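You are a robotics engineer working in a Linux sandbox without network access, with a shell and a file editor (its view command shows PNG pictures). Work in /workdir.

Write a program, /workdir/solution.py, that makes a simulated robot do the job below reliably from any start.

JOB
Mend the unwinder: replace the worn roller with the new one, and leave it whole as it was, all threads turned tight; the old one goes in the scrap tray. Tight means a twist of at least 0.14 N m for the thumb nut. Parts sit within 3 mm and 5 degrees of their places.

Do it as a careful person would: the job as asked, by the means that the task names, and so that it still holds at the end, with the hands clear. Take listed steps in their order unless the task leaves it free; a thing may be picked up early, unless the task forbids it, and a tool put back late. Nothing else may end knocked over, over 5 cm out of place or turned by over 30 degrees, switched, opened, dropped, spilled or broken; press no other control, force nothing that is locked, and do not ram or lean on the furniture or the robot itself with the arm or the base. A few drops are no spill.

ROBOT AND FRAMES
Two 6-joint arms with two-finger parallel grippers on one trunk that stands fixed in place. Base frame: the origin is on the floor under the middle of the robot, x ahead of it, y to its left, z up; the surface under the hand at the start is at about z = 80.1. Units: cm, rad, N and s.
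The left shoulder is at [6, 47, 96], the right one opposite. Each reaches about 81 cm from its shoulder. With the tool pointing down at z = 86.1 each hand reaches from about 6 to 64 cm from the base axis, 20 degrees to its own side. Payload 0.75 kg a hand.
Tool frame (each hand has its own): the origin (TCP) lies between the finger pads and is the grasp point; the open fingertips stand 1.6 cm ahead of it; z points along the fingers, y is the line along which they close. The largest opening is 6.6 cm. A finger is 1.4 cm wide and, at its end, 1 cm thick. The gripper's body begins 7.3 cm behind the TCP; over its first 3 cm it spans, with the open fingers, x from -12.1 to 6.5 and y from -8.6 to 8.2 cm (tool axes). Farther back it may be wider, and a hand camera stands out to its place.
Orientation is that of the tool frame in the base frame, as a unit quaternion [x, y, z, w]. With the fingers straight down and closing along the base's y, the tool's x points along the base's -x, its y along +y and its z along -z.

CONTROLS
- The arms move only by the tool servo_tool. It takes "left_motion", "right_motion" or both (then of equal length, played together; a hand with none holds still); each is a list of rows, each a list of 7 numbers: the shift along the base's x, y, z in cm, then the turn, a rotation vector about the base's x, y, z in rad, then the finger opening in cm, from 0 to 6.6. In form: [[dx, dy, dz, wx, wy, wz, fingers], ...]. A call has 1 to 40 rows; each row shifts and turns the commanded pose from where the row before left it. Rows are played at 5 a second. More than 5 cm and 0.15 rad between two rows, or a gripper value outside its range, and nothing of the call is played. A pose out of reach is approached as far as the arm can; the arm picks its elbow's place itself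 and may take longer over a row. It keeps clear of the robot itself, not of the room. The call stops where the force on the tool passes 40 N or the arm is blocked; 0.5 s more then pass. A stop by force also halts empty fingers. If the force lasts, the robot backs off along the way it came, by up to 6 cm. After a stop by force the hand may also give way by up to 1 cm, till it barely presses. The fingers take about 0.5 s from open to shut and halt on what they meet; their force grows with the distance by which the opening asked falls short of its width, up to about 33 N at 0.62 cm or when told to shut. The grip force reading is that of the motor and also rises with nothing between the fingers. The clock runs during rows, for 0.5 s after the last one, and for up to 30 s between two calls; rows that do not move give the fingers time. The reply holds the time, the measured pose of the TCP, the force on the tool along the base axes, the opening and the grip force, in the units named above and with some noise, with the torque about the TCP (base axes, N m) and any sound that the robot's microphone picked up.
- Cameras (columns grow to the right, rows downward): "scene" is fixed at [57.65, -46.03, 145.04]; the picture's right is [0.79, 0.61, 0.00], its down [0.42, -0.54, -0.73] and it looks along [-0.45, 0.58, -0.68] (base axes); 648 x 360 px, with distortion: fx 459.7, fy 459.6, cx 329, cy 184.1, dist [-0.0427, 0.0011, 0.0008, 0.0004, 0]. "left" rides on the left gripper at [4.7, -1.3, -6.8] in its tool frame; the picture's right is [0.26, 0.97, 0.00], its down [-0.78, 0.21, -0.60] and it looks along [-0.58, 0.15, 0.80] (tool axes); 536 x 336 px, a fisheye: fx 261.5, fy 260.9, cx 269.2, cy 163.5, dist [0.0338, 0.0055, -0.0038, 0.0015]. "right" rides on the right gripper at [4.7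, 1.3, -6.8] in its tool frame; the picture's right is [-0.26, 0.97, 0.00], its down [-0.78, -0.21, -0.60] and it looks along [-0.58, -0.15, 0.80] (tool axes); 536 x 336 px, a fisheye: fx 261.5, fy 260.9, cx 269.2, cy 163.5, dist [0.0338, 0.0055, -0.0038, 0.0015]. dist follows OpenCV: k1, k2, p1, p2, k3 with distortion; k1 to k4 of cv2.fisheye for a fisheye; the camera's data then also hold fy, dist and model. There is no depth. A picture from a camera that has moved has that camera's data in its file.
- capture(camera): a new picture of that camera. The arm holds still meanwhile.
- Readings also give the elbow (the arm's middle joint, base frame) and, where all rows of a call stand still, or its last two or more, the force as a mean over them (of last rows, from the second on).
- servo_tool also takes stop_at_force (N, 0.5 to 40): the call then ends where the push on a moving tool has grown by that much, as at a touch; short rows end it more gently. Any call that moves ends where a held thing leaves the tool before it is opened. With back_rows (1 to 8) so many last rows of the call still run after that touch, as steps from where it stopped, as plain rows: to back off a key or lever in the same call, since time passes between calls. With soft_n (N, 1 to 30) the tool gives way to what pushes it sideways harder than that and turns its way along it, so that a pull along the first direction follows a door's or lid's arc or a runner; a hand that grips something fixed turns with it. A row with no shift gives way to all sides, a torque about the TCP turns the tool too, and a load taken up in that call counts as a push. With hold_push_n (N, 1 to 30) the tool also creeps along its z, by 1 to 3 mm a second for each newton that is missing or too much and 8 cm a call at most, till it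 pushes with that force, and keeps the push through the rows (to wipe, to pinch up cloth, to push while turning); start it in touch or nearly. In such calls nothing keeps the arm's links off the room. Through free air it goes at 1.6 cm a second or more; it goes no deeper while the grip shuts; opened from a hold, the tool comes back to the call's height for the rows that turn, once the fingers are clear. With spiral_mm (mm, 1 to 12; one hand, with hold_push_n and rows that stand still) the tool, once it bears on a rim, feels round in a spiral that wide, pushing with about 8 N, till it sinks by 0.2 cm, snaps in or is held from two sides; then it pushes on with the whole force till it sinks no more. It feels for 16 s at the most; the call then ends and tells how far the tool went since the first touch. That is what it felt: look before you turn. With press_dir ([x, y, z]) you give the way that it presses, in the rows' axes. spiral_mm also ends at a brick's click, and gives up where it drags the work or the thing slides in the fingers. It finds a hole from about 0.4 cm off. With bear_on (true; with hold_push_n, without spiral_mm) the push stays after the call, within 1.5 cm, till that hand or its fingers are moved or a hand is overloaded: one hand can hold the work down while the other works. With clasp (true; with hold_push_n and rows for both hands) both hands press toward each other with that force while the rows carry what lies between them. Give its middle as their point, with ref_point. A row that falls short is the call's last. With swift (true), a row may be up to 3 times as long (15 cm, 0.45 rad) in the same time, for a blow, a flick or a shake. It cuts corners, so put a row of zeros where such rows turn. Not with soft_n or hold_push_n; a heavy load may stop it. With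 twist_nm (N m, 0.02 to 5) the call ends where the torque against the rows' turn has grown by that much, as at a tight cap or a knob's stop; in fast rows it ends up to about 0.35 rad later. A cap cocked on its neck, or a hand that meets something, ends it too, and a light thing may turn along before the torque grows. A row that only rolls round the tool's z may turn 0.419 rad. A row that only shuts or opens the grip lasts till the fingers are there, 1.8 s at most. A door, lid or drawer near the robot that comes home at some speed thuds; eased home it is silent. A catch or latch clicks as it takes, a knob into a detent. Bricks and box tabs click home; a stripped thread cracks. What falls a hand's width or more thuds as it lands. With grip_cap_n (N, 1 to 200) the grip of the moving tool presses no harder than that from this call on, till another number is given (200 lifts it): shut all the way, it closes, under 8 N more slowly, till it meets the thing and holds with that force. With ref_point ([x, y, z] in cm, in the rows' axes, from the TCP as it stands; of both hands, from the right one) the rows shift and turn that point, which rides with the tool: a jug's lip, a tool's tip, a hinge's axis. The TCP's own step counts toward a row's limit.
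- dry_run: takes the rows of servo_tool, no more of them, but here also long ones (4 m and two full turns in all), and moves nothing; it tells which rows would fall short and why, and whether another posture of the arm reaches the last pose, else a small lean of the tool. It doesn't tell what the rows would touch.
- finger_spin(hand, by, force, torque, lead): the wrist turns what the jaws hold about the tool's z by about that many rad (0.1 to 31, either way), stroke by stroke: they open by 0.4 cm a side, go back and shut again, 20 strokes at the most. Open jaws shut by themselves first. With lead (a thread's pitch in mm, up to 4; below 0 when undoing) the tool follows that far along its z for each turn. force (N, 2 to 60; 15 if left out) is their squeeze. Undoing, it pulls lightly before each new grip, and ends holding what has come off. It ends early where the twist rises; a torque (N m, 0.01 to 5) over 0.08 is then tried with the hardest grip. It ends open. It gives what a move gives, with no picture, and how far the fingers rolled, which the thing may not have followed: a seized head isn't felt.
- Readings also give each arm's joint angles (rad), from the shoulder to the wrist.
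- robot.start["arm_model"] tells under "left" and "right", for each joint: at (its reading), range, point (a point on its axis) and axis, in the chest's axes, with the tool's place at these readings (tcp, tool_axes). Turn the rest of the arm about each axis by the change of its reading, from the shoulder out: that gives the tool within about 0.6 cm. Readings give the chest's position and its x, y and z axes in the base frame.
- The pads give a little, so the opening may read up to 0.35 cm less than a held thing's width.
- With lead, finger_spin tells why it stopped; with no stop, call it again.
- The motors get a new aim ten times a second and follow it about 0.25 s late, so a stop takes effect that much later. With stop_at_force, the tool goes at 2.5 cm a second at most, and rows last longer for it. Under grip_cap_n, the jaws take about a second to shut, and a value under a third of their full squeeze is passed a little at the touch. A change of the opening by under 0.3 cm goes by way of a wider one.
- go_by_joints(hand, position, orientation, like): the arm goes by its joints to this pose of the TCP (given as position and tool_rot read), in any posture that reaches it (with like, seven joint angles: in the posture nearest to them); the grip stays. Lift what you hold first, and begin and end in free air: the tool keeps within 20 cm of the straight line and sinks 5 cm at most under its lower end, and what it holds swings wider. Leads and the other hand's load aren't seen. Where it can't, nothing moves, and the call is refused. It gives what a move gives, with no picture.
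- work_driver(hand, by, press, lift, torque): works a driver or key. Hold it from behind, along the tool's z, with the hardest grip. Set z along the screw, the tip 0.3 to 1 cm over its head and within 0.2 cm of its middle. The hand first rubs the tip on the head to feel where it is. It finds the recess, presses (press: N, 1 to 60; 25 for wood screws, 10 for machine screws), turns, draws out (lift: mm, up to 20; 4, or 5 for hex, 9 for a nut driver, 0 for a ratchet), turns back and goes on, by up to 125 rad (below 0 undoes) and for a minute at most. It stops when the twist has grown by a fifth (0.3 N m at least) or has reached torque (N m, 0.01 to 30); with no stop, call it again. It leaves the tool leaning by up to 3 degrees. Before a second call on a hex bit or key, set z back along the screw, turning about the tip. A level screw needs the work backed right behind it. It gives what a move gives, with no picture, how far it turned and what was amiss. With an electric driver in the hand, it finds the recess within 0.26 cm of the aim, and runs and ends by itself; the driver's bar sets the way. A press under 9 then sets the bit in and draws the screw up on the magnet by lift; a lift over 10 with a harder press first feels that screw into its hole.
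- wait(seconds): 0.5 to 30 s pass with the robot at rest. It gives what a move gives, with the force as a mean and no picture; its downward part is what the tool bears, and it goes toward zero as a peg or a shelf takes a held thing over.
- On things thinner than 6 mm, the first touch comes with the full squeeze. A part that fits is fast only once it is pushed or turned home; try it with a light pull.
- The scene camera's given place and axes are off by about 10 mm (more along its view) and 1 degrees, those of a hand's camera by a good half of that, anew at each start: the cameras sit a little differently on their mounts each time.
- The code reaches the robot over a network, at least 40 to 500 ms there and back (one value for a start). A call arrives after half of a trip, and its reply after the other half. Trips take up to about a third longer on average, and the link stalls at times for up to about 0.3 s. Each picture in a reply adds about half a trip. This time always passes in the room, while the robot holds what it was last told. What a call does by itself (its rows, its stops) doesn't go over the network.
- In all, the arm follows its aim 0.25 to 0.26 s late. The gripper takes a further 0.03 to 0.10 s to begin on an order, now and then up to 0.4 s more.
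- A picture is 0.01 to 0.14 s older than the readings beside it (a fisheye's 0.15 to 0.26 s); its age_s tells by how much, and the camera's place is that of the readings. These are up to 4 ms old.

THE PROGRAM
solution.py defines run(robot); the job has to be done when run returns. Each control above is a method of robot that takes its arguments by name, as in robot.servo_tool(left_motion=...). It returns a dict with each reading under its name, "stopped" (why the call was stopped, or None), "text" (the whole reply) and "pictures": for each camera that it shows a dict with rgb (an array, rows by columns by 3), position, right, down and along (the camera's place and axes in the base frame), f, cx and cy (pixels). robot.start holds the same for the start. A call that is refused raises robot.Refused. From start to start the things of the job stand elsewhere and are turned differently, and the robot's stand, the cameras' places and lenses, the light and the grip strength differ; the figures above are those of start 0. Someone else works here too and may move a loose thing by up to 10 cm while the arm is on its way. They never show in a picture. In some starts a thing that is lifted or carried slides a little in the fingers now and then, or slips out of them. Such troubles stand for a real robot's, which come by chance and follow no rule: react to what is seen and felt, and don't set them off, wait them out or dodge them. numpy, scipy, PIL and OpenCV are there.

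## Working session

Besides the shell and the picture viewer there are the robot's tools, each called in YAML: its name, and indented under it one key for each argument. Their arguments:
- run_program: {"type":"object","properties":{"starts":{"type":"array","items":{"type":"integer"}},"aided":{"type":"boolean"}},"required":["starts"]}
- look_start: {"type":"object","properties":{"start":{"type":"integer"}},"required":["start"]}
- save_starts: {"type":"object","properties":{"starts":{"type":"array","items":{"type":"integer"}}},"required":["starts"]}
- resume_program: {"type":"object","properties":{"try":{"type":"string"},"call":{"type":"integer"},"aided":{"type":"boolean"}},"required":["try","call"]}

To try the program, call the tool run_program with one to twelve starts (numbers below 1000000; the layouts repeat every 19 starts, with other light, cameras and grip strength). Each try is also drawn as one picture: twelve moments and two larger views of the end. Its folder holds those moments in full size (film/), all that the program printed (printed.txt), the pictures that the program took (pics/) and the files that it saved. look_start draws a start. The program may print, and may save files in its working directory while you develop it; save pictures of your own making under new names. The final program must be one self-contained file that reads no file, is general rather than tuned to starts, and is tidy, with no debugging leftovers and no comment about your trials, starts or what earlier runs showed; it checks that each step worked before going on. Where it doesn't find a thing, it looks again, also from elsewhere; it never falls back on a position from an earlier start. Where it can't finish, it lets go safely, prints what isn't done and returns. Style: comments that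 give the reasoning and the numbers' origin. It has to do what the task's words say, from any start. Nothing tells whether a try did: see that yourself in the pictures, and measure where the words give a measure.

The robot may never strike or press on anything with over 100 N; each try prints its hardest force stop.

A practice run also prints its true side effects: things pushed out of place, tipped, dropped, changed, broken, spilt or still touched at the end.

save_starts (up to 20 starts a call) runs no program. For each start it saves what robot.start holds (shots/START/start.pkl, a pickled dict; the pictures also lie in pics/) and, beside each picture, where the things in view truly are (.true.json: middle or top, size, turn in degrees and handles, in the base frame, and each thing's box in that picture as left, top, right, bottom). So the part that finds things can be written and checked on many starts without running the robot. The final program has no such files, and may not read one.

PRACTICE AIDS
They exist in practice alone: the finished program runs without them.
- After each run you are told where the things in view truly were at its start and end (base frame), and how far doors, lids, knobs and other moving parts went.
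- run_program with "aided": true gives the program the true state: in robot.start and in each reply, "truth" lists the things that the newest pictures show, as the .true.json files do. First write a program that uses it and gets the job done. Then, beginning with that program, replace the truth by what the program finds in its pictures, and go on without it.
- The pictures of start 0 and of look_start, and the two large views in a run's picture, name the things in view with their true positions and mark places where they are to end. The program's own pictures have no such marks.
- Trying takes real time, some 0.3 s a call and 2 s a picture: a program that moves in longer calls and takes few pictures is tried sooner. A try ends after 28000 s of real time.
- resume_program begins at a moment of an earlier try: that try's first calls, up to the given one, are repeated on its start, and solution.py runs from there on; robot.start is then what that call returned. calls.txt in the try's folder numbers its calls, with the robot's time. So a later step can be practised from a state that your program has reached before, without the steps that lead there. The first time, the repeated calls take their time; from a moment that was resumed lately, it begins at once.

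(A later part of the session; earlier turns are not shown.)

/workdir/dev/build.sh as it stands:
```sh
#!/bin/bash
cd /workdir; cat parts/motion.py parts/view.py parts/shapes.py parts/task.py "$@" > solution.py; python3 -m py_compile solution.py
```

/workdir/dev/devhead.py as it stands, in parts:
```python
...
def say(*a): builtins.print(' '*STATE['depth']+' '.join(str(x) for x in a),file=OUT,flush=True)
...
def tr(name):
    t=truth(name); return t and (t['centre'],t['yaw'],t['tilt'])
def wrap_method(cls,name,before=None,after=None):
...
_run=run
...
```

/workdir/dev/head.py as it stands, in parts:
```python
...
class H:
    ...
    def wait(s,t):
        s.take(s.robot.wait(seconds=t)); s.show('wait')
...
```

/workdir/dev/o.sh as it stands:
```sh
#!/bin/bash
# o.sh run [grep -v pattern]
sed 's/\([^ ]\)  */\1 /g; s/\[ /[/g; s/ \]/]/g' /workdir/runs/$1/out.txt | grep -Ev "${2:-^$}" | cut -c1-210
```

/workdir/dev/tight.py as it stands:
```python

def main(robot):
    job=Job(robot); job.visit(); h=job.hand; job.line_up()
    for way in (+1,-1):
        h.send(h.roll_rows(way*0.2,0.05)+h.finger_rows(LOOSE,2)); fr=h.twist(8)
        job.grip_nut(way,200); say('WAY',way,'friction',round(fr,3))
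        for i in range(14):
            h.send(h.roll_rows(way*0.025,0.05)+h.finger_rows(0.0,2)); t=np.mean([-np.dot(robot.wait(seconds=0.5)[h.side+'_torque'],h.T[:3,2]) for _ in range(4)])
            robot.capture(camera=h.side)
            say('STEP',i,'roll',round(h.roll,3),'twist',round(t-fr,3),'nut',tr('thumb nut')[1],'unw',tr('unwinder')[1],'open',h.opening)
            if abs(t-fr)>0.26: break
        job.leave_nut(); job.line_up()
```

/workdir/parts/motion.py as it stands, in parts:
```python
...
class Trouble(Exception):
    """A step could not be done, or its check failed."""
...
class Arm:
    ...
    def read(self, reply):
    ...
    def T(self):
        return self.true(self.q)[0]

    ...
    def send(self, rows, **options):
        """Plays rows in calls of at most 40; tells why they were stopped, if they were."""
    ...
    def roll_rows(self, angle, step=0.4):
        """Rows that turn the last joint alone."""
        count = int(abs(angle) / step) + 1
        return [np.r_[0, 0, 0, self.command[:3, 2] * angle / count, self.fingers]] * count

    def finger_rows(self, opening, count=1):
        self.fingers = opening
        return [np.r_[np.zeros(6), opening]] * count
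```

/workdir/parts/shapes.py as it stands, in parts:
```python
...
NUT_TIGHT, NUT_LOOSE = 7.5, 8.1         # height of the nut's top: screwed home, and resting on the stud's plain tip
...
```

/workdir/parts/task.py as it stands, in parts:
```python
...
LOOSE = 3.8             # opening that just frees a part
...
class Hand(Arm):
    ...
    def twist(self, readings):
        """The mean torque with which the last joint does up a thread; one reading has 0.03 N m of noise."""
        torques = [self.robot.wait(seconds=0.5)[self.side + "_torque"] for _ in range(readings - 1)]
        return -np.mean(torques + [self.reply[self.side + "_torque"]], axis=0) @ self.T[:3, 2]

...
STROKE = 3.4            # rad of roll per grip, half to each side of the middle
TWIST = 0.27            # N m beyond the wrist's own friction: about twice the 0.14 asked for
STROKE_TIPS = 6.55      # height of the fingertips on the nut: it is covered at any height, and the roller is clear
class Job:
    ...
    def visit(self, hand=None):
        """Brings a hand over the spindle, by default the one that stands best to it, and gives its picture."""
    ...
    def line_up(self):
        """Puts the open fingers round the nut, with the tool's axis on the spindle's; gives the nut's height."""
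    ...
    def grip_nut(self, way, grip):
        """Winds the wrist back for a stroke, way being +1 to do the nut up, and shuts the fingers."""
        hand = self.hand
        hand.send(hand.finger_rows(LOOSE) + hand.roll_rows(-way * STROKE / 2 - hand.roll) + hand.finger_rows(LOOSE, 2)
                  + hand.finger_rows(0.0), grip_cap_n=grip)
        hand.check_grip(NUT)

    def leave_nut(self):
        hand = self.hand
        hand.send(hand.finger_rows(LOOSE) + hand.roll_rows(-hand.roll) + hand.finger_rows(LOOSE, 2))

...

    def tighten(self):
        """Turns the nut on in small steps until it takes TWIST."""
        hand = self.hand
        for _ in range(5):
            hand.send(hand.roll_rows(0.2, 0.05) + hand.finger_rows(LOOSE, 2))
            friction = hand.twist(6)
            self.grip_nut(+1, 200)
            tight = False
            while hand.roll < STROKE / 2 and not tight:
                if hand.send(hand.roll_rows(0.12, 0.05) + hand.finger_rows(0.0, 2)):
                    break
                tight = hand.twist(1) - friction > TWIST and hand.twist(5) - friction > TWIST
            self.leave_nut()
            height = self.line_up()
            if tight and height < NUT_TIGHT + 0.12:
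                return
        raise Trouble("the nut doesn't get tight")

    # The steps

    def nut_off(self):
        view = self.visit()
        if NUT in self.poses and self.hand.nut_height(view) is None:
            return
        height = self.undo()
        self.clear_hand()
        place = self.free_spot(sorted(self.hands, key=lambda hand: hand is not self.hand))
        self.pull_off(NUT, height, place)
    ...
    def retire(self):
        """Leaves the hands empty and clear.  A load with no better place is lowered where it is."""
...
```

```bash
cd /workdir && dev/o.sh 028_start140 | grep -E 'WAY|STEP|Trace|Error|PRINT' | cut -c1-200
```

```text
WAY 1 friction -0.007
STEP 0 roll -1.691 twist 0.059 nut 87.0 unw -91.0 open 2.69
STEP 1 roll -1.669 twist 0.074 nut 85.0 unw -91.0 open 2.69
STEP 2 roll -1.639 twist 0.039 nut 84.0 unw -91.0 open 2.69
STEP 3 roll -1.616 twist 0.074 nut 83.0 unw -91.0 open 2.69
STEP 4 roll -1.59 twist 0.056 nut 81.0 unw -91.0 open 2.69
STEP 5 roll -1.566 twist 0.061 nut 80.0 unw -91.0 open 2.69
STEP 6 roll -1.532 twist -0.004 nut 78.0 unw -91.0 open 2.69
STEP 7 roll -1.51 twist 0.038 nut 77.0 unw -91.0 open 2.69
STEP 8 roll -1.492 twist 0.093 nut 76.0 unw -91.0 open 2.69
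STEP 9 roll -1.459 twist -0.009 nut 74.0 unw -91.0 open 2.69
STEP 10 roll -1.445 twist 0.099 nut 73.0 unw -91.0 open 2.69
STEP 11 roll -1.412 twist 0.012 nut 71.0 unw -91.0 open 2.69
STEP 12 roll -1.384 twist 0.009 nut 69.0 unw -91.0 open 2.69
STEP 13 roll -1.361 twist 0.03 nut 68.0 unw -91.0 open 2.69
WAY -1 friction -0.039
STEP 0 roll 1.67 twist -0.014 nut 69.0 unw -91.0 open 2.64
STEP 1 roll 1.649 twist -0.029 nut 70.0 unw -91.0 open 2.64
STEP 2 roll 1.625 twist -0.057 nut 71.0 unw -91.0 open 2.64
STEP 3 roll 1.595 twist -0.051 nut 73.0 unw -91.0 open 2.64
STEP 4 roll 1.573 twist -0.039 nut 74.0 unw -91.0 open 2.64
STEP 5 roll 1.55 twist -0.042 nut 76.0 unw -91.0 open 2.64
STEP 6 roll 1.525 twist -0.019 nut 77.0 unw -91.0 open 2.64
STEP 7 roll 1.496 twist -0.019 nut 79.0 unw -91.0 open 2.64
STEP 8 roll 1.473 twist -0.029 nut 80.0 unw -91.0 open 2.64
STEP 9 roll 1.449 twist -0.041 nut 81.0 unw -91.0 open 2.64
STEP 10 roll 1.428 twist -0.044 nut 83.0 unw -91.0 open 2.64
STEP 11 roll 1.401 twist -0.049 nut 84.0 unw -91.0 open 2.64
STEP 12 roll 1.37 twist -0.044 nut 86.0 unw -91.0 open 2.64
STEP 13 roll 1.347 twist -0.028 nut 87.0 unw -91.0 open 2.64
```

```bash
cd /workdir; dev/o.sh 026_start140 | sed -n '/> run_down/,$p' | cut -c1-170 | tail -24; sed -n '280,344p' runs/026_start140/calls.txt | tr '\n' ';'
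```

```text
   on_spindle nut 7.77 (0.71, 66) ([34.1, -8.4, 87.0], 8.0, 0)
  sight 61 n 269 r (0.94, 100) [34.04 -7.84] tilt [1.9 1.3] lift 0.03 tcp [-0.04 0.04 8.17] st 49.2 
   on_spindle nut 7.65 (0.74, 66) ([34.1, -8.4, 86.9], -20.0, 0)
  sight 62 n 278 r (0.93, 98) [34. -7.86] tilt [1.8 1.3] lift 0.05 tcp [0.06 -0. 8.06] st 49.2 
   on_spindle nut 7.55 (0.73, 66) ([34.1, -8.4, 86.8], -47.0, 0)
 > tighten n 278 t 529.6
   twist 0.08 roll 0.2 ([34.1, -8.4, 86.8], -47.0, 0)
  sight 63 n 316 r (0.93, 98) [34.02 -7.85] tilt [1.8 1.3] lift 0.05 tcp [0.02 -0.03 8.11] st 49.2 
   on_spindle nut 7.49 (0.7, 66) ([34.1, -8.4, 86.8], 115.0, 0)
   twist 0.047 roll 0.2 ([34.1, -8.4, 86.8], 115.0, 0)
   twist 0.425 roll -1.24 ([34.1, -8.4, 86.8], 91.0, 0)
  sight 64 n 333 r (0.93, 98) [34. -7.85] tilt [1.9 1.3] lift 0.02 tcp [0.15 0.14 8.38] st 49.3 
   on_spindle nut 7.46 (0.8, 66) ([34.1, -8.4, 86.8], 91.0, 0)
> inspect n 337 t 622.1
 > visit right n 337 t 622.1
  sight 65 n 340 r (0.92, 138) [34.05 -7.87] tilt [2. 1.4] lift 0.0 tcp [-1.04 0.41 12.6] st 50.2 
  on_spindle nut 7.47 (0.95, 66) ([34.1, -8.4, 86.8], 91.0, 0)
 > worn_to_tray n 340 t 624.9
  > spot scrap tray n 340 t 624.9
   spotted 66 r [42.96 -18.63 80.45] ([43.0, -19.0, 81.2], -90.0, 0)
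   filled 66 True
PRINT Done: the new roller is on, the nut is tight and the worn roller is in the tray.
> retire n 343 t 630.0
END 344 634.8 {'thumb nut': ([34.1, -8.4, 86.8], 91.0, 0), 'new roller': ([34.0, -8.5, 84.0], -127.0, 0), 'worn roller': ([43.4, -19.0, 82.4], -107.0, 0), 'scrap tray': (
280 533.2 s wait;281 534.4 s wait;282 535.6 s wait;283 536.7 s wait;284 537.9 s wait;285 540.9 s servo_tool;286 542.5 s servo_tool;287 544.2 s servo_tool;288 545.9 s servo_tool;289 547.5 s servo_tool;290 549.2 s servo_tool;291 550.8 s servo_tool;292 552.5 s servo_tool;293 554.1 s servo_tool;294 555.8 s servo_tool;295 557.4 s servo_tool;296 559.1 s servo_tool;297 560.8 s servo_tool;298 562.4 s servo_tool;299 564.1 s servo_tool;300 565.8 s servo_tool;301 567.5 s servo_tool;302 569.1 s servo_tool;303 570.8 s servo_tool;304 572.5 s servo_tool;305 574.1 s servo_tool;306 575.8 s servo_tool;307 577.4 s servo_tool;308 579.1 s servo_tool;309 580.8 s servo_tool;310 582.4 s servo_tool;311 584.1 s servo_tool;312 585.7 s servo_tool;313 587.4 s servo_tool;314 589.0 s servo_tool;315 591.5 s servo_tool;316 591.6 s capture;317 593.9 s servo_tool;318 595.0 s wait;319 596.2 s wait;320 597.3 s wait;321 598.5 s wait;322 599.7 s wait;323 602.6 s servo_tool;324 604.2 s servo_tool;325 605.9 s servo_tool;326 607.5 s servo_tool;327 609.2 s servo_tool;328 610.4 s wait;329 611.5 s wait;330 612.6 s wait;331 613.8 s wait;332 616.1 s servo_tool;333 616.2 s capture;334 617.3 s go_by_joints;335 618.2 s go_by_joints;336 619.0 s servo_tool;337 622.1 s servo_tool;338 623.0 s go_by_joints;339 624.9 s servo_tool;340 625.0 s capture;341 626.1 s go_by_joints;342 630.0 s servo_tool;343 630.2 s capture;344 634.8 s servo_tool;
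```

```bash
cd /workdir && cat > dev/tight.py <<'E'

wrap_method(Hand,'twist',after=lambda h,r,n: n==1 and say(' tw1',round(r,3),'roll',round(h.roll,2),'nut',tr('thumb nut')[1],'unw',tr('unwinder')[1],'open',h.opening,'F',h.reply[h.side+'_contact_force'],'g',h.reply[h.side+'_grasp_force'],'z',round(h.T[2,3],2)))
def main(robot):
    _run(robot); job=STATE['job']
    job.visit(); h=job.hand; job.line_up()
    for way in (+1,-1):
        h.send(h.roll_rows(way*0.2,0.05)+h.finger_rows(LOOSE,2)); fr=h.twist(8)
        job.grip_nut(way,200); say('WAY',way,'friction',round(fr,3),'nut',tr('thumb nut')[1])
        for i in range(40 if way>0 else 25):
            h.send(h.roll_rows(way*0.04,0.05)+h.finger_rows(0.0,2)); t=np.mean([-np.dot(robot.wait(seconds=0.5)[h.side+'_torque'],h.T[:3,2]) for _ in range(2)])
            say('STEP',i,'roll',round(h.roll,3),'twist',round(t-fr,3),'nut',tr('thumb nut')[1],'unw',tr('unwinder')[1],'open',h.opening)
            if t-fr>0.26: break
        job.leave_nut(); job.line_up()
E
dev/build.sh dev/devhead.py dev/tight.py
```

```text
(no output)
```

run_program:
  starts: [140,143,138,132,104,105,141,135]
  aided: true

```text
start 140: the program ran to its end; ended at 810 s after 476 calls; force stops 0; side effects: none; picture: runs/029_start140/film.png
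truly, at the start (base frame, cm): new roller middle [34.1, -16.2, 82.0], turned -134.0 degrees; thumb nut middle [34.2, -8.3, 86.8], turned -90.0 degrees; worn roller middle [34.2, -8.3, 84.0], turned -90.0 degrees; scrap tray top [43.0, -19.0, 80.4], turned -90.0 degrees; unwinder middle [36.0, -3.5, 83.7], turned -90.0 degrees; scrap tray middle [43.0, -19.0, 81.2], turned -90.0 degrees; read button middle [53.2, -5.2, 81.4], slid to -0.0 (shut 0.0, open 0.4); reagent reservoir middle [57.0, -18.5, 81.5], turned -94.0 degrees; wash bottle middle [68.5, -22.4, 90.5], turned 110.0 degrees; well plate lid middle [57.0, 28.8, 81.7], turned -93.0 degrees
truly, at the end (base frame, cm): new roller middle [34.0, -8.5, 84.0], turned -127.0 degrees; thumb nut middle [34.0, -8.5, 86.8], turned -172.0 degrees; worn roller middle [43.3, -19.1, 82.4], turned -108.0 degrees; scrap tray top [43.2, -18.9, 80.4], turned -90.0 degrees; unwinder middle [35.9, -3.7, 83.7], turned -91.0 degrees; scrap tray middle [43.2, -18.9, 81.2], turned -90.0 degrees; read button middle [53.2, -5.2, 81.4], slid to -0.0 (shut 0.0, open 0.4); reagent reservoir middle [57.0, -18.5, 81.5], turned -94.0 degrees; wash bottle middle [68.5, -22.4, 90.5], turned 110.0 degrees; shaker power switch middle [72.4, -3.2, 86.1], turned to 0.0 degrees (shut 0.0, open 60.0); shaker speed dial middle [72.4, -14.6, 86.1], turned to 0.0 degrees (shut 0.0, open 300.0); well plate lid middle [57.0, 28.8, 81.7], turned -93.0 degrees; labeller power switch middle [57.8, 39.9, 83.9], turned to 60.0 degrees (shut 0.0, open 60.0); six-well plate middle [57.0, 28.8, 81.0], turned -93.0 degrees; lab beaker middle [74.5, 6.5, 84.7], turned -90.0 degrees; plate shaker middle [78.5, -9.0, 82.6], turned -90.0 degrees
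truly, parts that move: read button slides from 0 (shut) to 4 (open) mm: -0 at the start, -0 to -0 on the way, -0 at the end; labeller power switch turns from 0 (shut) to 60 (open) degrees: 60 at the start, 60 to 60 on the way, 60 at the end; shaker power switch turns from 0 (shut) to 60 (open) degrees: 0 at the start, 0 to 0 on the way, 0 at the end; shaker speed dial turns from 0 (shut) to 300 (open) degrees: 0 at the start, 0 to 0 on the way, 0 at the end; shaker platform turns from 0 (shut) to 360 (open) degrees: 0 at the start, 0 to 0 on the way, 0 at the end
Done: the new roller is on, the nut is tight and the worn roller is in the tray.

start 143: the program ran to its end; ended at 865 s after 456 calls; force stops 0; side effects: none; picture: runs/029_start143/film.png
truly, at the start (base frame, cm): new roller middle [31.0, -8.9, 82.0], turned -125.0 degrees; thumb nut middle [34.2, 1.7, 86.8], turned -90.0 degrees; worn roller middle [34.2, 1.7, 84.0], turned -90.0 degrees; scrap tray top [40.9, -8.1, 80.4], turned -19.0 degrees; unwinder middle [36.0, 6.5, 83.7], turned -90.0 degrees; scrap tray middle [40.9, -8.1, 81.2], turned -19.0 degrees; read button middle [53.2, 4.8, 81.4], slid to -0.0 (shut 0.0, open 0.4); reagent reservoir middle [57.0, -8.5, 81.5], turned -94.0 degrees
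truly, at the end (base frame, cm): new roller middle [33.8, 1.7, 84.0], turned -124.0 degrees; thumb nut middle [33.8, 1.7, 86.8], turned 121.0 degrees; worn roller middle [40.7, -7.8, 82.4], turned -101.0 degrees; scrap tray top [41.1, -7.9, 80.4], turned -19.0 degrees; unwinder middle [35.7, 6.5, 83.7], turned -91.0 degrees; scrap tray middle [41.1, -7.9, 81.2], turned -19.0 degrees; read button middle [53.2, 4.8, 81.4], slid to -0.0 (shut 0.0, open 0.4); reagent reservoir middle [57.0, -8.5, 81.5], turned -94.0 degrees; wash bottle middle [68.5, -12.4, 90.5], turned 110.0 degrees; shaker power switch middle [72.4, 6.8, 86.1], turned to 0.0 degrees (shut 0.0, open 60.0); shaker speed dial middle [72.4, -4.6, 86.1], turned to 0.0 degrees (shut 0.0, open 300.0); lab beaker middle [74.5, 16.5, 84.7], turned -90.0 degrees; barcode label middle [71.9, 22.6, 80.6], turned 1.0 degrees; well plate lid middle [57.0, 38.8, 81.7], turned -93.0 degrees; six-well plate middle [57.0, 38.8, 81.0], turned -93.0 degrees
truly, parts that move: read button slides from 0 (shut) to 4 (open) mm: -0 at the start, -0 to -0 on the way, -0 at the end; labeller power switch turns from 0 (shut) to 60 (open) degrees: 60 at the start, 60 to 60 on the way, 60 at the end; shaker power switch turns from 0 (shut) to 60 (open) degrees: 0 at the start, 0 to 0 on the way, 0 at the end; shaker speed dial turns from 0 (shut) to 300 (open) degrees: 0 at the start, 0 to 0 on the way, 0 at the end; shaker platform turns from 0 (shut) to 360 (open) degrees: 0 at the start, 0 to 0 on the way, 0 at the end
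Done: the new roller is on, the nut is tight and the worn roller is in the tray.

start 138: the program ran to its end; ended at 857 s after 486 calls; force stops 0; side effects: none; picture: runs/029_start138/film.png
truly, at the start (base frame, cm): new roller middle [38.1, -3.2, 82.0], turned -170.0 degrees; thumb nut middle [39.2, 6.7, 86.8], turned -90.0 degrees; worn roller middle [39.2, 6.7, 84.0], turned -90.0 degrees; scrap tray top [48.0, -4.0, 80.4], turned -90.0 degrees; unwinder middle [41.0, 11.5, 83.7], turned -90.0 degrees; scrap tray middle [48.0, -4.0, 81.2], turned -90.0 degrees; read button middle [58.2, 9.8, 81.4], slid to -0.0 (shut 0.0, open 0.4); reagent reservoir middle [62.0, -3.5, 81.5], turned -94.0 degrees; well plate lid middle [62.0, 43.8, 81.7], turned -93.0 degrees; six-well plate middle [62.0, 43.8, 81.0], turned -93.0 degrees; wash bottle middle [73.5, -7.4, 90.5], turned 110.0 degrees; shaker power switch middle [77.4, 11.8, 86.1], turned to 0.0 degrees (shut 0.0, open 60.0)
truly, at the end (base frame, cm): new roller middle [38.3, 7.1, 84.0], turned -166.0 degrees; thumb nut middle [38.3, 7.1, 86.8], turned 76.0 degrees; worn roller middle [48.8, -4.0, 82.4], turned -104.0 degrees; scrap tray top [48.2, -3.8, 80.4], turned -90.0 degrees; unwinder middle [40.5, 11.7, 83.7], turned -94.0 degrees; scrap tray middle [48.2, -3.8, 81.2], turned -90.0 degrees; read button middle [58.2, 9.8, 81.4], slid to -0.0 (shut 0.0, open 0.4); reagent reservoir middle [62.0, -3.5, 81.5], turned -94.0 degrees; wash bottle middle [73.5, -7.4, 90.5], turned 110.0 degrees; shaker power switch middle [77.4, 11.8, 86.1], turned to 0.0 degrees (shut 0.0, open 60.0); shaker speed dial middle [77.4, 0.4, 86.1], turned to 0.0 degrees (shut 0.0, open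 300.0); lab beaker middle [79.5, 21.5, 84.7], turned -90.0 degrees; well plate lid middle [62.0, 43.8, 81.7], turned -93.0 degrees; six-well plate middle [62.0, 43.8, 81.0], turned -93.0 degrees
truly, parts that move: read button slides from 0 (shut) to 4 (open) mm: -0 at the start, -0 to -0 on the way, -0 at the end; shaker power switch turns from 0 (shut) to 60 (open) degrees: 0 at the start, 0 to 0 on the way, 0 at the end; shaker speed dial turns from 0 (shut) to 300 (open) degrees: 0 at the start, 0 to 0 on the way, 0 at the end; labeller power switch turns from 0 (shut) to 60 (open) degrees: 60 at the start, 60 to 60 on the way, 60 at the end; shaker platform turns from 0 (shut) to 360 (open) degrees: 0 at the start, 0 to 0 on the way, 0 at the end
Done: the new roller is on, the nut is tight and the worn roller is in the tray.

start 132: the program ran to its end; ended at 916 s after 481 calls; force stops 0; side effects: none; picture: runs/029_start132/film.png
truly, at the start (base frame, cm): new roller middle [43.3, -5.2, 82.0], turned -91.0 degrees; thumb nut middle [44.2, 6.7, 86.8], turned -90.0 degrees; worn roller middle [44.2, 6.7, 84.0], turned -90.0 degrees; scrap tray top [53.0, -4.0, 80.4], turned -90.0 degrees; scrap tray middle [53.0, -4.0, 81.2], turned -90.0 degrees; unwinder middle [46.0, 11.5, 83.7], turned -90.0 degrees; reagent reservoir middle [67.0, -3.5, 81.5], turned -94.0 degrees; read button middle [63.2, 9.8, 81.4], slid to -0.0 (shut 0.0, open 0.4)
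truly, at the end (base frame, cm): new roller middle [43.8, 6.8, 84.0], turned -91.0 degrees; thumb nut middle [43.8, 6.7, 86.8], turned 106.0 degrees; worn roller middle [53.0, -3.9, 82.4], turned -102.0 degrees; scrap tray top [53.4, -3.6, 80.4], turned -90.0 degrees; unwinder middle [45.8, 11.5, 83.7], turned -92.0 degrees; scrap tray middle [53.4, -3.6, 81.2], turned -90.0 degrees; read button middle [63.2, 9.8, 81.4], slid to -0.0 (shut 0.0, open 0.4); reagent reservoir middle [67.0, -3.5, 81.5], turned -94.0 degrees; wash bottle middle [78.5, -7.4, 90.5], turned 110.0 degrees; shaker power switch middle [82.4, 11.8, 86.1], turned to 0.0 degrees (shut 0.0, open 60.0); shaker speed dial middle [82.4, 0.4, 86.1], turned to 0.0 degrees (shut 0.0, open 300.0); lab beaker middle [84.5, 21.5, 84.7], turned -90.0 degrees; six-well plate middle [67.0, 43.8, 81.0], turned -93.0 degrees; plate shaker middle [88.5, 6.0, 82.6], turned -90.0 degrees
truly, parts that move: read button slides from 0 (shut) to 4 (open) mm: -0 at the start, -0 to -0 on the way, -0 at the end; shaker power switch turns from 0 (shut) to 60 (open) degrees: 0 at the start, 0 to 0 on the way, 0 at the end; shaker speed dial turns from 0 (shut) to 300 (open) degrees: 0 at the start, 0 to 0 on the way, 0 at the end; labeller power switch turns from 0 (shut) to 60 (open) degrees: 60 at the start, 60 to 60 on the way, 60 at the end; shaker platform turns from 0 (shut) to 360 (open) degrees: 0 at the start, 0 to 0 on the way, 0 at the end; shaker eccentric turns from 0 (shut) to 360 (open) degrees: -0 at the start, -0 to -0 on the way, -0 at the end
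Done: the new roller is on, the nut is tight and the worn roller is in the tray.

start 104: the program ran to its end; ended at 810 s after 516 calls; force stops 0; side effects: none; picture: runs/029_start104/film.png
truly, at the start (base frame, cm): new roller middle [25.1, -11.2, 82.0], turned -16.0 degrees; thumb nut middle [29.2, 1.7, 86.8], turned -90.0 degrees; worn roller middle [29.2, 1.7, 84.0], turned -90.0 degrees; scrap tray top [38.0, -9.0, 80.4], turned -90.0 degrees; unwinder middle [31.0, 6.5, 83.7], turned -90.0 degrees; scrap tray middle [38.0, -9.0, 81.2], turned -90.0 degrees; read button middle [48.2, 4.8, 81.4], slid to -0.0 (shut 0.0, open 0.4); reagent reservoir middle [52.0, -8.5, 81.5], turned -94.0 degrees; wash bottle middle [63.5, -12.4, 90.5], turned 110.0 degrees
truly, at the end (base frame, cm): new roller middle [28.7, 1.9, 84.0], turned -14.0 degrees; thumb nut middle [28.7, 1.9, 86.8], turned 154.0 degrees; worn roller middle [38.5, -9.0, 82.4], turned -106.0 degrees; scrap tray top [38.2, -8.8, 80.4], turned -90.0 degrees; unwinder middle [30.7, 6.7, 83.7], turned -92.0 degrees; scrap tray middle [38.2, -8.8, 81.2], turned -90.0 degrees; read button middle [48.2, 4.8, 81.4], slid to -0.0 (shut 0.0, open 0.4); reagent reservoir middle [52.0, -8.5, 81.5], turned -94.0 degrees; wash bottle middle [63.5, -12.4, 90.5], turned 110.0 degrees; shaker power switch middle [67.4, 6.8, 86.1], turned to 0.0 degrees (shut 0.0, open 60.0); shaker speed dial middle [67.4, -4.6, 86.1], turned to 0.0 degrees (shut 0.0, open 300.0); lab beaker middle [69.5, 16.5, 84.7], turned -90.0 degrees; well plate lid middle [52.0, 38.8, 81.7], turned -93.0 degrees; six-well plate middle [52.0, 38.8, 81.0], turned -93.0 degrees
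truly, parts that move: read button slides from 0 (shut) to 4 (open) mm: -0 at the start, -0 to -0 on the way, -0 at the end; labeller power switch turns from 0 (shut) to 60 (open) degrees: 60 at the start, 60 to 60 on the way, 60 at the end; shaker power switch turns from 0 (shut) to 60 (open) degrees: 0 at the start, 0 to 0 on the way, 0 at the end; shaker speed dial turns from 0 (shut) to 300 (open) degrees: 0 at the start, 0 to 0 on the way, 0 at the end; shaker platform turns from 0 (shut) to 360 (open) degrees: 0 at the start, 0 to 0 on the way, 0 at the end
Done: the new roller is on, the nut is tight and the worn roller is in the tray.

start 105: the program ran to its end; ended at 756 s after 481 calls; force stops 0; side effects: none; picture: runs/029_start105/film.png
truly, at the start (base frame, cm): new roller middle [31.0, -8.9, 82.0], turned -125.0 degrees; thumb nut middle [34.2, 1.7, 86.8], turned -90.0 degrees; worn roller middle [34.2, 1.7, 84.0], turned -90.0 degrees; scrap tray top [40.9, -8.1, 80.4], turned -19.0 degrees; unwinder middle [36.0, 6.5, 83.7], turned -90.0 degrees; scrap tray middle [40.9, -8.1, 81.2], turned -19.0 degrees; read button middle [53.2, 4.8, 81.4], slid to -0.0 (shut 0.0, open 0.4); reagent reservoir middle [57.0, -8.5, 81.5], turned -94.0 degrees; wash bottle middle [68.5, -12.4, 90.5], turned 110.0 degrees; well plate lid middle [57.0, 38.8, 81.7], turned -93.0 degrees; six-well plate middle [57.0, 38.8, 81.0], turned -93.0 degrees; shaker speed dial middle [72.4, -4.6, 86.1], turned to 0.0 degrees (shut 0.0, open 300.0); shaker power switch middle [72.4, 6.8, 86.1], turned to 0.0 degrees (shut 0.0, open 60.0)
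truly, at the end (base frame, cm): new roller middle [33.6, 1.8, 84.0], turned -125.0 degrees; thumb nut middle [33.7, 1.8, 86.8], turned 81.0 degrees; worn roller middle [40.8, -8.0, 82.4], turned -108.0 degrees; scrap tray top [41.2, -7.8, 80.4], turned -19.0 degrees; unwinder middle [35.6, 6.6, 83.7], turned -92.0 degrees; scrap tray middle [41.2, -7.8, 81.2], turned -19.0 degrees; read button middle [53.2, 4.8, 81.4], slid to -0.0 (shut 0.0, open 0.4); reagent reservoir middle [57.0, -8.5, 81.5], turned -94.0 degrees; wash bottle middle [68.5, -12.4, 90.5], turned 110.0 degrees; shaker power switch middle [72.4, 6.8, 86.1], turned to 0.0 degrees (shut 0.0, open 60.0); shaker speed dial middle [72.4, -4.6, 86.1], turned to 0.0 degrees (shut 0.0, open 300.0); lab beaker middle [74.5, 16.5, 84.7], turned -90.0 degrees; well plate lid middle [57.0, 38.8, 81.7], turned -93.0 degrees; six-well plate middle [57.0, 38.8, 81.0], turned -93.0 degrees
truly, parts that move: read button slides from 0 (shut) to 4 (open) mm: -0 at the start, -0 to -0 on the way, -0 at the end; shaker speed dial turns from 0 (shut) to 300 (open) degrees: 0 at the start, 0 to 0 on the way, 0 at the end; shaker power switch turns from 0 (shut) to 60 (open) degrees: 0 at the start, 0 to 0 on the way, 0 at the end; labeller power switch turns from 0 (shut) to 60 (open) degrees: 60 at the start, 60 to 60 on the way, 60 at the end; shaker platform turns from 0 (shut) to 360 (open) degrees: 0 at the start, 0 to 0 on the way, 0 at the end
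Done: the new roller is on, the nut is tight and the worn roller is in the tray.

start 141: the program ran to its end; ended at 768 s after 484 calls; force stops 0; side effects: none; picture: runs/029_start141/film.png
truly, at the start (base frame, cm): new roller middle [37.5, 5.3, 82.0], turned -18.0 degrees; thumb nut middle [39.2, 11.7, 86.8], turned -90.0 degrees; worn roller middle [39.2, 11.7, 84.0], turned -90.0 degrees; scrap tray top [48.0, 1.0, 80.4], turned -90.0 degrees; unwinder middle [41.0, 16.5, 83.7], turned -90.0 degrees; scrap tray middle [48.0, 1.0, 81.2], turned -90.0 degrees; read button middle [58.2, 14.8, 81.4], slid to -0.0 (shut 0.0, open 0.4); reagent reservoir middle [62.0, 1.5, 81.5], turned -94.0 degrees
truly, at the end (base frame, cm): new roller middle [38.8, 11.8, 84.0], turned -6.0 degrees; thumb nut middle [38.8, 11.8, 86.8], turned 103.0 degrees; worn roller middle [48.8, 0.9, 82.4], turned -91.0 degrees; scrap tray top [48.2, 0.8, 80.4], turned -90.0 degrees; unwinder middle [40.8, 16.6, 83.7], turned -92.0 degrees; scrap tray middle [48.2, 0.8, 81.2], turned -90.0 degrees; read button middle [58.2, 14.8, 81.4], slid to -0.0 (shut 0.0, open 0.4); reagent reservoir middle [62.0, 1.5, 81.5], turned -94.0 degrees; wash bottle middle [73.5, -2.4, 90.5], turned 110.0 degrees; shaker power switch middle [77.4, 16.8, 86.1], turned to 0.0 degrees (shut 0.0, open 60.0); shaker speed dial middle [77.4, 5.4, 86.1], turned to 0.0 degrees (shut 0.0, open 300.0); lab beaker middle [79.5, 26.5, 84.7], turned -90.0 degrees; barcode label middle [76.9, 32.6, 80.6], turned 1.0 degrees; well plate lid middle [62.0, 48.8, 81.7], turned -93.0 degrees; six-well plate middle [62.0, 48.8, 81.0], turned -93.0 degrees
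truly, parts that move: read button slides from 0 (shut) to 4 (open) mm: -0 at the start, -0 to -0 on the way, -0 at the end; shaker power switch turns from 0 (shut) to 60 (open) degrees: 0 at the start, 0 to 0 on the way, 0 at the end; shaker speed dial turns from 0 (shut) to 300 (open) degrees: 0 at the start, 0 to 0 on the way, 0 at the end; labeller power switch turns from 0 (shut) to 60 (open) degrees: 60 at the start, 60 to 60 on the way, 60 at the end; shaker platform turns from 0 (shut) to 360 (open) degrees: 0 at the start, 0 to 0 on the way, 0 at the end; shaker eccentric turns from 0 (shut) to 360 (open) degrees: -0 at the start, -0 to -0 on the way, -0 at the end
the new roller isn't where it was; trying again
Done: the new roller is on, the nut is tight and the worn roller is in the tray.

start 135: the program ran to its end; ended at 810 s after 474 calls; force stops 0; side effects: none; picture: runs/029_start135/film.png
truly, at the start (base frame, cm): new roller middle [38.3, -13.7, 82.0], turned 30.0 degrees; thumb nut middle [44.2, -3.3, 86.8], turned -90.0 degrees; worn roller middle [44.2, -3.3, 84.0], turned -90.0 degrees; scrap tray top [46.7, -16.8, 80.4], turned 78.0 degrees; unwinder middle [46.0, 1.5, 83.7], turned -90.0 degrees; scrap tray middle [46.7, -16.8, 81.2], turned 78.0 degrees; read button middle [63.2, -0.2, 81.4], slid to -0.0 (shut 0.0, open 0.4); reagent reservoir middle [67.0, -13.5, 81.5], turned -94.0 degrees
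truly, at the end (base frame, cm): new roller middle [43.8, -3.4, 84.0], turned 37.0 degrees; thumb nut middle [43.8, -3.5, 86.8], turned 134.0 degrees; worn roller middle [46.5, -17.0, 82.4], turned -104.0 degrees; scrap tray top [46.9, -16.6, 80.4], turned 78.0 degrees; unwinder middle [45.8, 1.3, 83.7], turned -92.0 degrees; scrap tray middle [46.9, -16.6, 81.2], turned 78.0 degrees; reagent reservoir middle [67.0, -13.5, 81.5], turned -94.0 degrees; wash bottle middle [78.5, -17.4, 90.5], turned 110.0 degrees; shaker power switch middle [82.4, 1.8, 86.1], turned to 0.0 degrees (shut 0.0, open 60.0); shaker speed dial middle [82.4, -9.6, 86.1], turned to 0.0 degrees (shut 0.0, open 300.0); lab beaker middle [84.5, 11.5, 84.7], turned -90.0 degrees; well plate lid middle [67.0, 33.8, 81.7], turned -93.0 degrees; six-well plate middle [67.0, 33.8, 81.0], turned -93.0 degrees; plate shaker middle [88.5, -4.0, 82.6], turned -90.0 degrees
truly, parts that move: read button slides from 0 (shut) to 4 (open) mm: -0 at the start, -0 to -0 on the way, -0 at the end; shaker power switch turns from 0 (shut) to 60 (open) degrees: 0 at the start, 0 to 0 on the way, 0 at the end; shaker speed dial turns from 0 (shut) to 300 (open) degrees: 0 at the start, 0 to 0 on the way, 0 at the end; labeller power switch turns from 0 (shut) to 60 (open) degrees: 60 at the start, 60 to 60 on the way, 60 at the end
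Done: the new roller is on, the nut is tight and the worn roller is in the tray.
```

```bash
cd /workdir && for r in runs/029_*; do r=${r##*/}; o=$(dev/o.sh $r); echo "== $r placed $(echo "$o" | sed -n '/> run_down/,$p' | grep on_spindle | head -1 | sed 's/.*\], \([-0-9.]*\), .*/\1/')"; echo "$o" | sed -n '/> tighten/,/> inspect/p' | grep -E 'tw1|twist' | tail -6 | awk '/tw1/{printf "%s@%s/%s/o%s ", $2,$6,$8,$10} /twist/{printf "[%s] ",$2}'; echo; echo "$o" | grep -E 'WAY|STEP' | awk '/WAY/{printf "\n  WAY %s fr %s nut %s: ", $2,$4,$6} /STEP/{printf "%.2f@%d ", $6,$8}' | cut -c1-330; echo; done
```

```text
== 029_start104 placed 106.0
[0.035] 0.21@118.0/-92.0/o2.68 0.25@111.0/-92.0/o2.68 0.27@104.0/-92.0/o2.68 0.32@103.0/-92.0/o2.68 [0.358] 

  WAY 1 fr 0.011 nut 103.0: 0.24@103 0.12@103 0.26@103 0.36@103 
  WAY -1 fr -0.057 nut 103.0: -0.17@103 -0.13@103 -0.18@104 -0.18@106 -0.21@108 -0.15@110 -0.21@112 -0.21@114 -0.13@117 -0.16@119 -0.09@121 -0.10@124 -0.11@126 -0.06@128 -0.04@131 -0.02@133 -0.04@135 0.04@138 -0.04@140 0.03@143 0.03@145 -0.04@147 -0.00@149 -0.05@151 -0.02@154 

== 029_start105 placed 79.0
0.052@57.0/-92.0/o2.68 0.092@50.0/-92.0/o2.68 0.142@43.0/-92.0/o2.68 0.273@37.0/-92.0/o2.68 0.332@31.0/-92.0/o2.68 [0.286] 

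  WAY 1 fr 0.015 nut 31.0: 0.21@30 0.23@28 0.27@26 
  WAY -1 fr -0.037 nut 27.0: -0.26@27 -0.19@29 -0.20@31 -0.23@33 -0.20@35 -0.20@37 -0.17@40 -0.15@42 -0.13@44 -0.12@47 -0.07@49 -0.05@52 -0.04@54 -0.05@56 -0.02@59 -0.02@61 -0.03@63 -0.04@65 -0.04@68 -0.04@70 0.01@72 -0.06@74 -0.06@77 -0.04@79 -0.05@81 

== 029_start132 placed 110.0
0.3@55.0/-92.0/o2.67 [0.206] 0.33@49.0/-92.0/o2.66 [0.284] 0.64@49.0/-92.0/o2.67 [0.53] 

  WAY 1 fr 0.04 nut 49.0: 0.23@49 0.29@49 
  WAY -1 fr -0.049 nut 49.0: -0.27@50 -0.28@52 -0.28@55 -0.26@57 -0.24@59 -0.20@62 -0.18@64 -0.13@66 -0.13@69 -0.06@71 -0.09@74 -0.06@76 -0.08@78 -0.05@80 -0.03@83 -0.03@85 0.00@87 -0.05@90 -0.06@92 -0.05@94 -0.04@96 -0.04@99 -0.05@101 -0.03@103 -0.04@106 

== 029_start135 placed 82.0
[0.03] 0.16@103.0/-91.0/o2.62 0.22@97.0/-91.0/o2.62 0.289@90.0/-91.0/o2.62 0.309@83.0/-91.0/o2.62 [0.321] 

  WAY 1 fr 0.035 nut 84.0: 0.24@83 0.23@80 0.47@79 
  WAY -1 fr -0.008 nut 80.0: -0.28@80 -0.28@82 -0.28@84 -0.21@86 -0.21@88 -0.27@91 -0.21@93 -0.20@95 -0.22@98 -0.07@100 -0.10@102 -0.05@104 -0.03@107 -0.03@109 -0.05@111 -0.02@113 -0.02@116 -0.08@118 -0.04@120 -0.03@123 -0.05@125 -0.04@127 -0.07@129 -0.08@132 -0.03@134 

== 029_start138 placed 87.0
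0.28@32.0/-93.0/o2.69 0.24@25.0/-93.0/o2.69 0.29@25.0/-93.0/o2.69 0.2@25.0/-93.0/o2.64 0.42@25.0/-93.0/o2.64 [0.334] 

  WAY 1 fr 0.01 nut 25.0: 0.21@25 0.18@25 0.18@25 0.24@25 0.29@25 
  WAY -1 fr -0.013 nut 25.0: -0.10@25 -0.18@25 -0.26@26 -0.25@28 -0.29@30 -0.25@32 -0.19@35 -0.28@37 -0.21@39 -0.22@41 -0.16@44 -0.14@46 -0.13@48 -0.02@51 -0.07@53 -0.06@55 -0.08@57 -0.10@60 -0.01@63 -0.09@65 -0.03@67 -0.07@69 -0.06@71 -0.06@74 -0.03@76 

== 029_start140 placed 122.0
0.01@151.0/-91.0/o2.63 0.1@145.0/-91.0/o2.63 [0.013] 0.25@139.0/-91.0/o2.68 0.291@133.0/-91.0/o2.68 [0.284] 

  WAY 1 fr -0.007 nut 133.0: 0.27@132 
  WAY -1 fr -0.051 nut 132.0: -0.17@133 -0.12@135 -0.15@137 -0.09@140 -0.11@142 -0.09@145 -0.05@147 -0.03@149 -0.03@152 -0.02@154 -0.01@156 -0.04@158 0.01@161 -0.04@163 -0.03@165 0.01@167 -0.03@170 0.01@172 -0.02@174 -0.06@177 -0.01@179 -0.05@-179 -0.01@-176 0.01@-174 -0.03@-172 

== 029_start141 placed 107.0
0.18@68.0/-92.0/o2.61 0.23@61.0/-92.0/o2.61 0.3@55.0/-92.0/o2.61 0.31@48.0/-92.0/o2.61 0.47@46.0/-92.0/o2.66 [0.428] 

  WAY 1 fr 0.011 nut 46.0: 0.37@46 
  WAY -1 fr -0.006 nut 46.0: -0.35@46 -0.31@49 -0.32@51 -0.30@53 -0.24@56 -0.25@58 -0.22@60 -0.15@63 -0.10@66 -0.13@68 -0.08@70 -0.12@72 -0.03@75 -0.03@78 -0.04@80 -0.01@83 -0.09@85 -0.03@88 -0.04@90 -0.11@92 -0.01@94 -0.04@97 -0.04@99 -0.06@101 -0.09@103 

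== 029_start143 placed 78.0
0.118@89.0/-91.0/o2.71 0.128@83.0/-91.0/o2.71 0.211@76.0/-91.0/o2.71 0.25@69.0/-91.0/o2.71 0.29@63.0/-91.0/o2.71 [0.297] 

  WAY 1 fr -0.012 nut 63.0: 0.28@63 
  WAY -1 fr -0.051 nut 63.0: -0.26@63 -0.26@66 -0.23@68 -0.23@71 -0.20@73 -0.17@76 -0.18@78 -0.09@80 -0.11@83 -0.03@85 -0.07@87 0.01@90 -0.04@92 -0.00@94 0.00@97 -0.03@99 0.02@101 -0.03@103 -0.06@106 -0.03@108 0.01@111 -0.04@113 -0.05@115 -0.04@117 0.04@121 
```

```bash
cd /workdir && python3 - <<'E'
p='parts/task.py'; s=open(p).read()
old=s[s.index('    def tighten(self):'):s.index('    # The steps')]
new='''    def tighten(self):
        """Turns the nut on in small steps until it takes TWIST.

        From its seat on, the nut's twist grows to about 0.28 N m in 0.5 rad, and then it stops dead.
        Weak fingers may slip over its lobes before TWIST, so as long a turn against over 0.2 N m counts too."""
        hand = self.hand
        for _ in range(5):
            hand.send(hand.roll_rows(0.2, 0.05) + hand.finger_rows(LOOSE, 2))
            friction = hand.twist(6)
            self.grip_nut(+1, 200)
            twist, strained, tight = 0.0, 0.0, False
            while hand.roll < STROKE / 2 and not tight:
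                step = 0.06 if twist > 0.15 else 0.12       # at the stop, 0.06 rad adds 0.15 N m
                if hand.send(hand.roll_rows(step, 0.05) + hand.finger_rows(0.0, 2)):
                    break
                twist = hand.twist(1) - friction
                if twist > 0.15:
                    twist = hand.twist(5) - friction
                strained += step * (twist > 0.2)
                tight = twist > TWIST or strained > 0.5
            self.leave_nut()
            height = self.line_up()
            if tight and height < NUT_TIGHT + 0.12:
                return
        raise Trouble("the nut doesn't get tight")

'''
s=s.replace(old,new)
s=s.replace("TWIST = 0.27            # N m beyond the wrist's own friction: about twice the 0.14 asked for","TWIST = 0.38            # N m read beyond the wrist's friction; it may read 0.15 high, and 0.14 is asked for")
open(p,'w').write(s)
E
cat > dev/tight.sh <<'E'
#!/bin/bash
cd /workdir
for r in runs/$1_*; do r=${r##*/}; o=$(dev/o.sh $r); echo -n "${r##*start}: "; echo "$o" | sed -n '/> tighten/,/> inspect/p' | grep -E ' twist' | sed 's/[][(),]/ /g' | awk '{printf "%.2f@%d ", $2,$8}'; echo "$o" | grep -E 'WAY|STEP' | awk '/WAY/{printf "\n     undo fr %s: ", $4} /STEP/{printf "%.2f@%d ", $6,$8}' | cut -c1-230; done
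E
chmod +x dev/tight.sh
cat > dev/tight.py <<'E'

def main(robot):
    _run(robot); job=STATE['job']
    job.visit(); h=job.hand; job.line_up(); way=-1
    h.send(h.roll_rows(way*0.2,0.05)+h.finger_rows(LOOSE,2)); fr=h.twist(8)
    job.grip_nut(way,200); say('WAY',way,'friction',round(fr,3),'nut',tr('thumb nut')[1])
    for i in range(14):
        h.send(h.roll_rows(way*0.055,0.05)+h.finger_rows(0.0,2)); t=np.mean([-np.dot(robot.wait(seconds=0.5)[h.side+'_torque'],h.T[:3,2]) for _ in range(3)])
        say('STEP',i,'roll',round(h.roll,3),'twist',round(t-fr,3),'nut',tr('thumb nut')[1],'unw',tr('unwinder')[1],'open',h.opening)
    job.leave_nut(); job.retire()
E
dev/build.sh dev/devhead.py dev/tight.py
```

```text
(no output)
```

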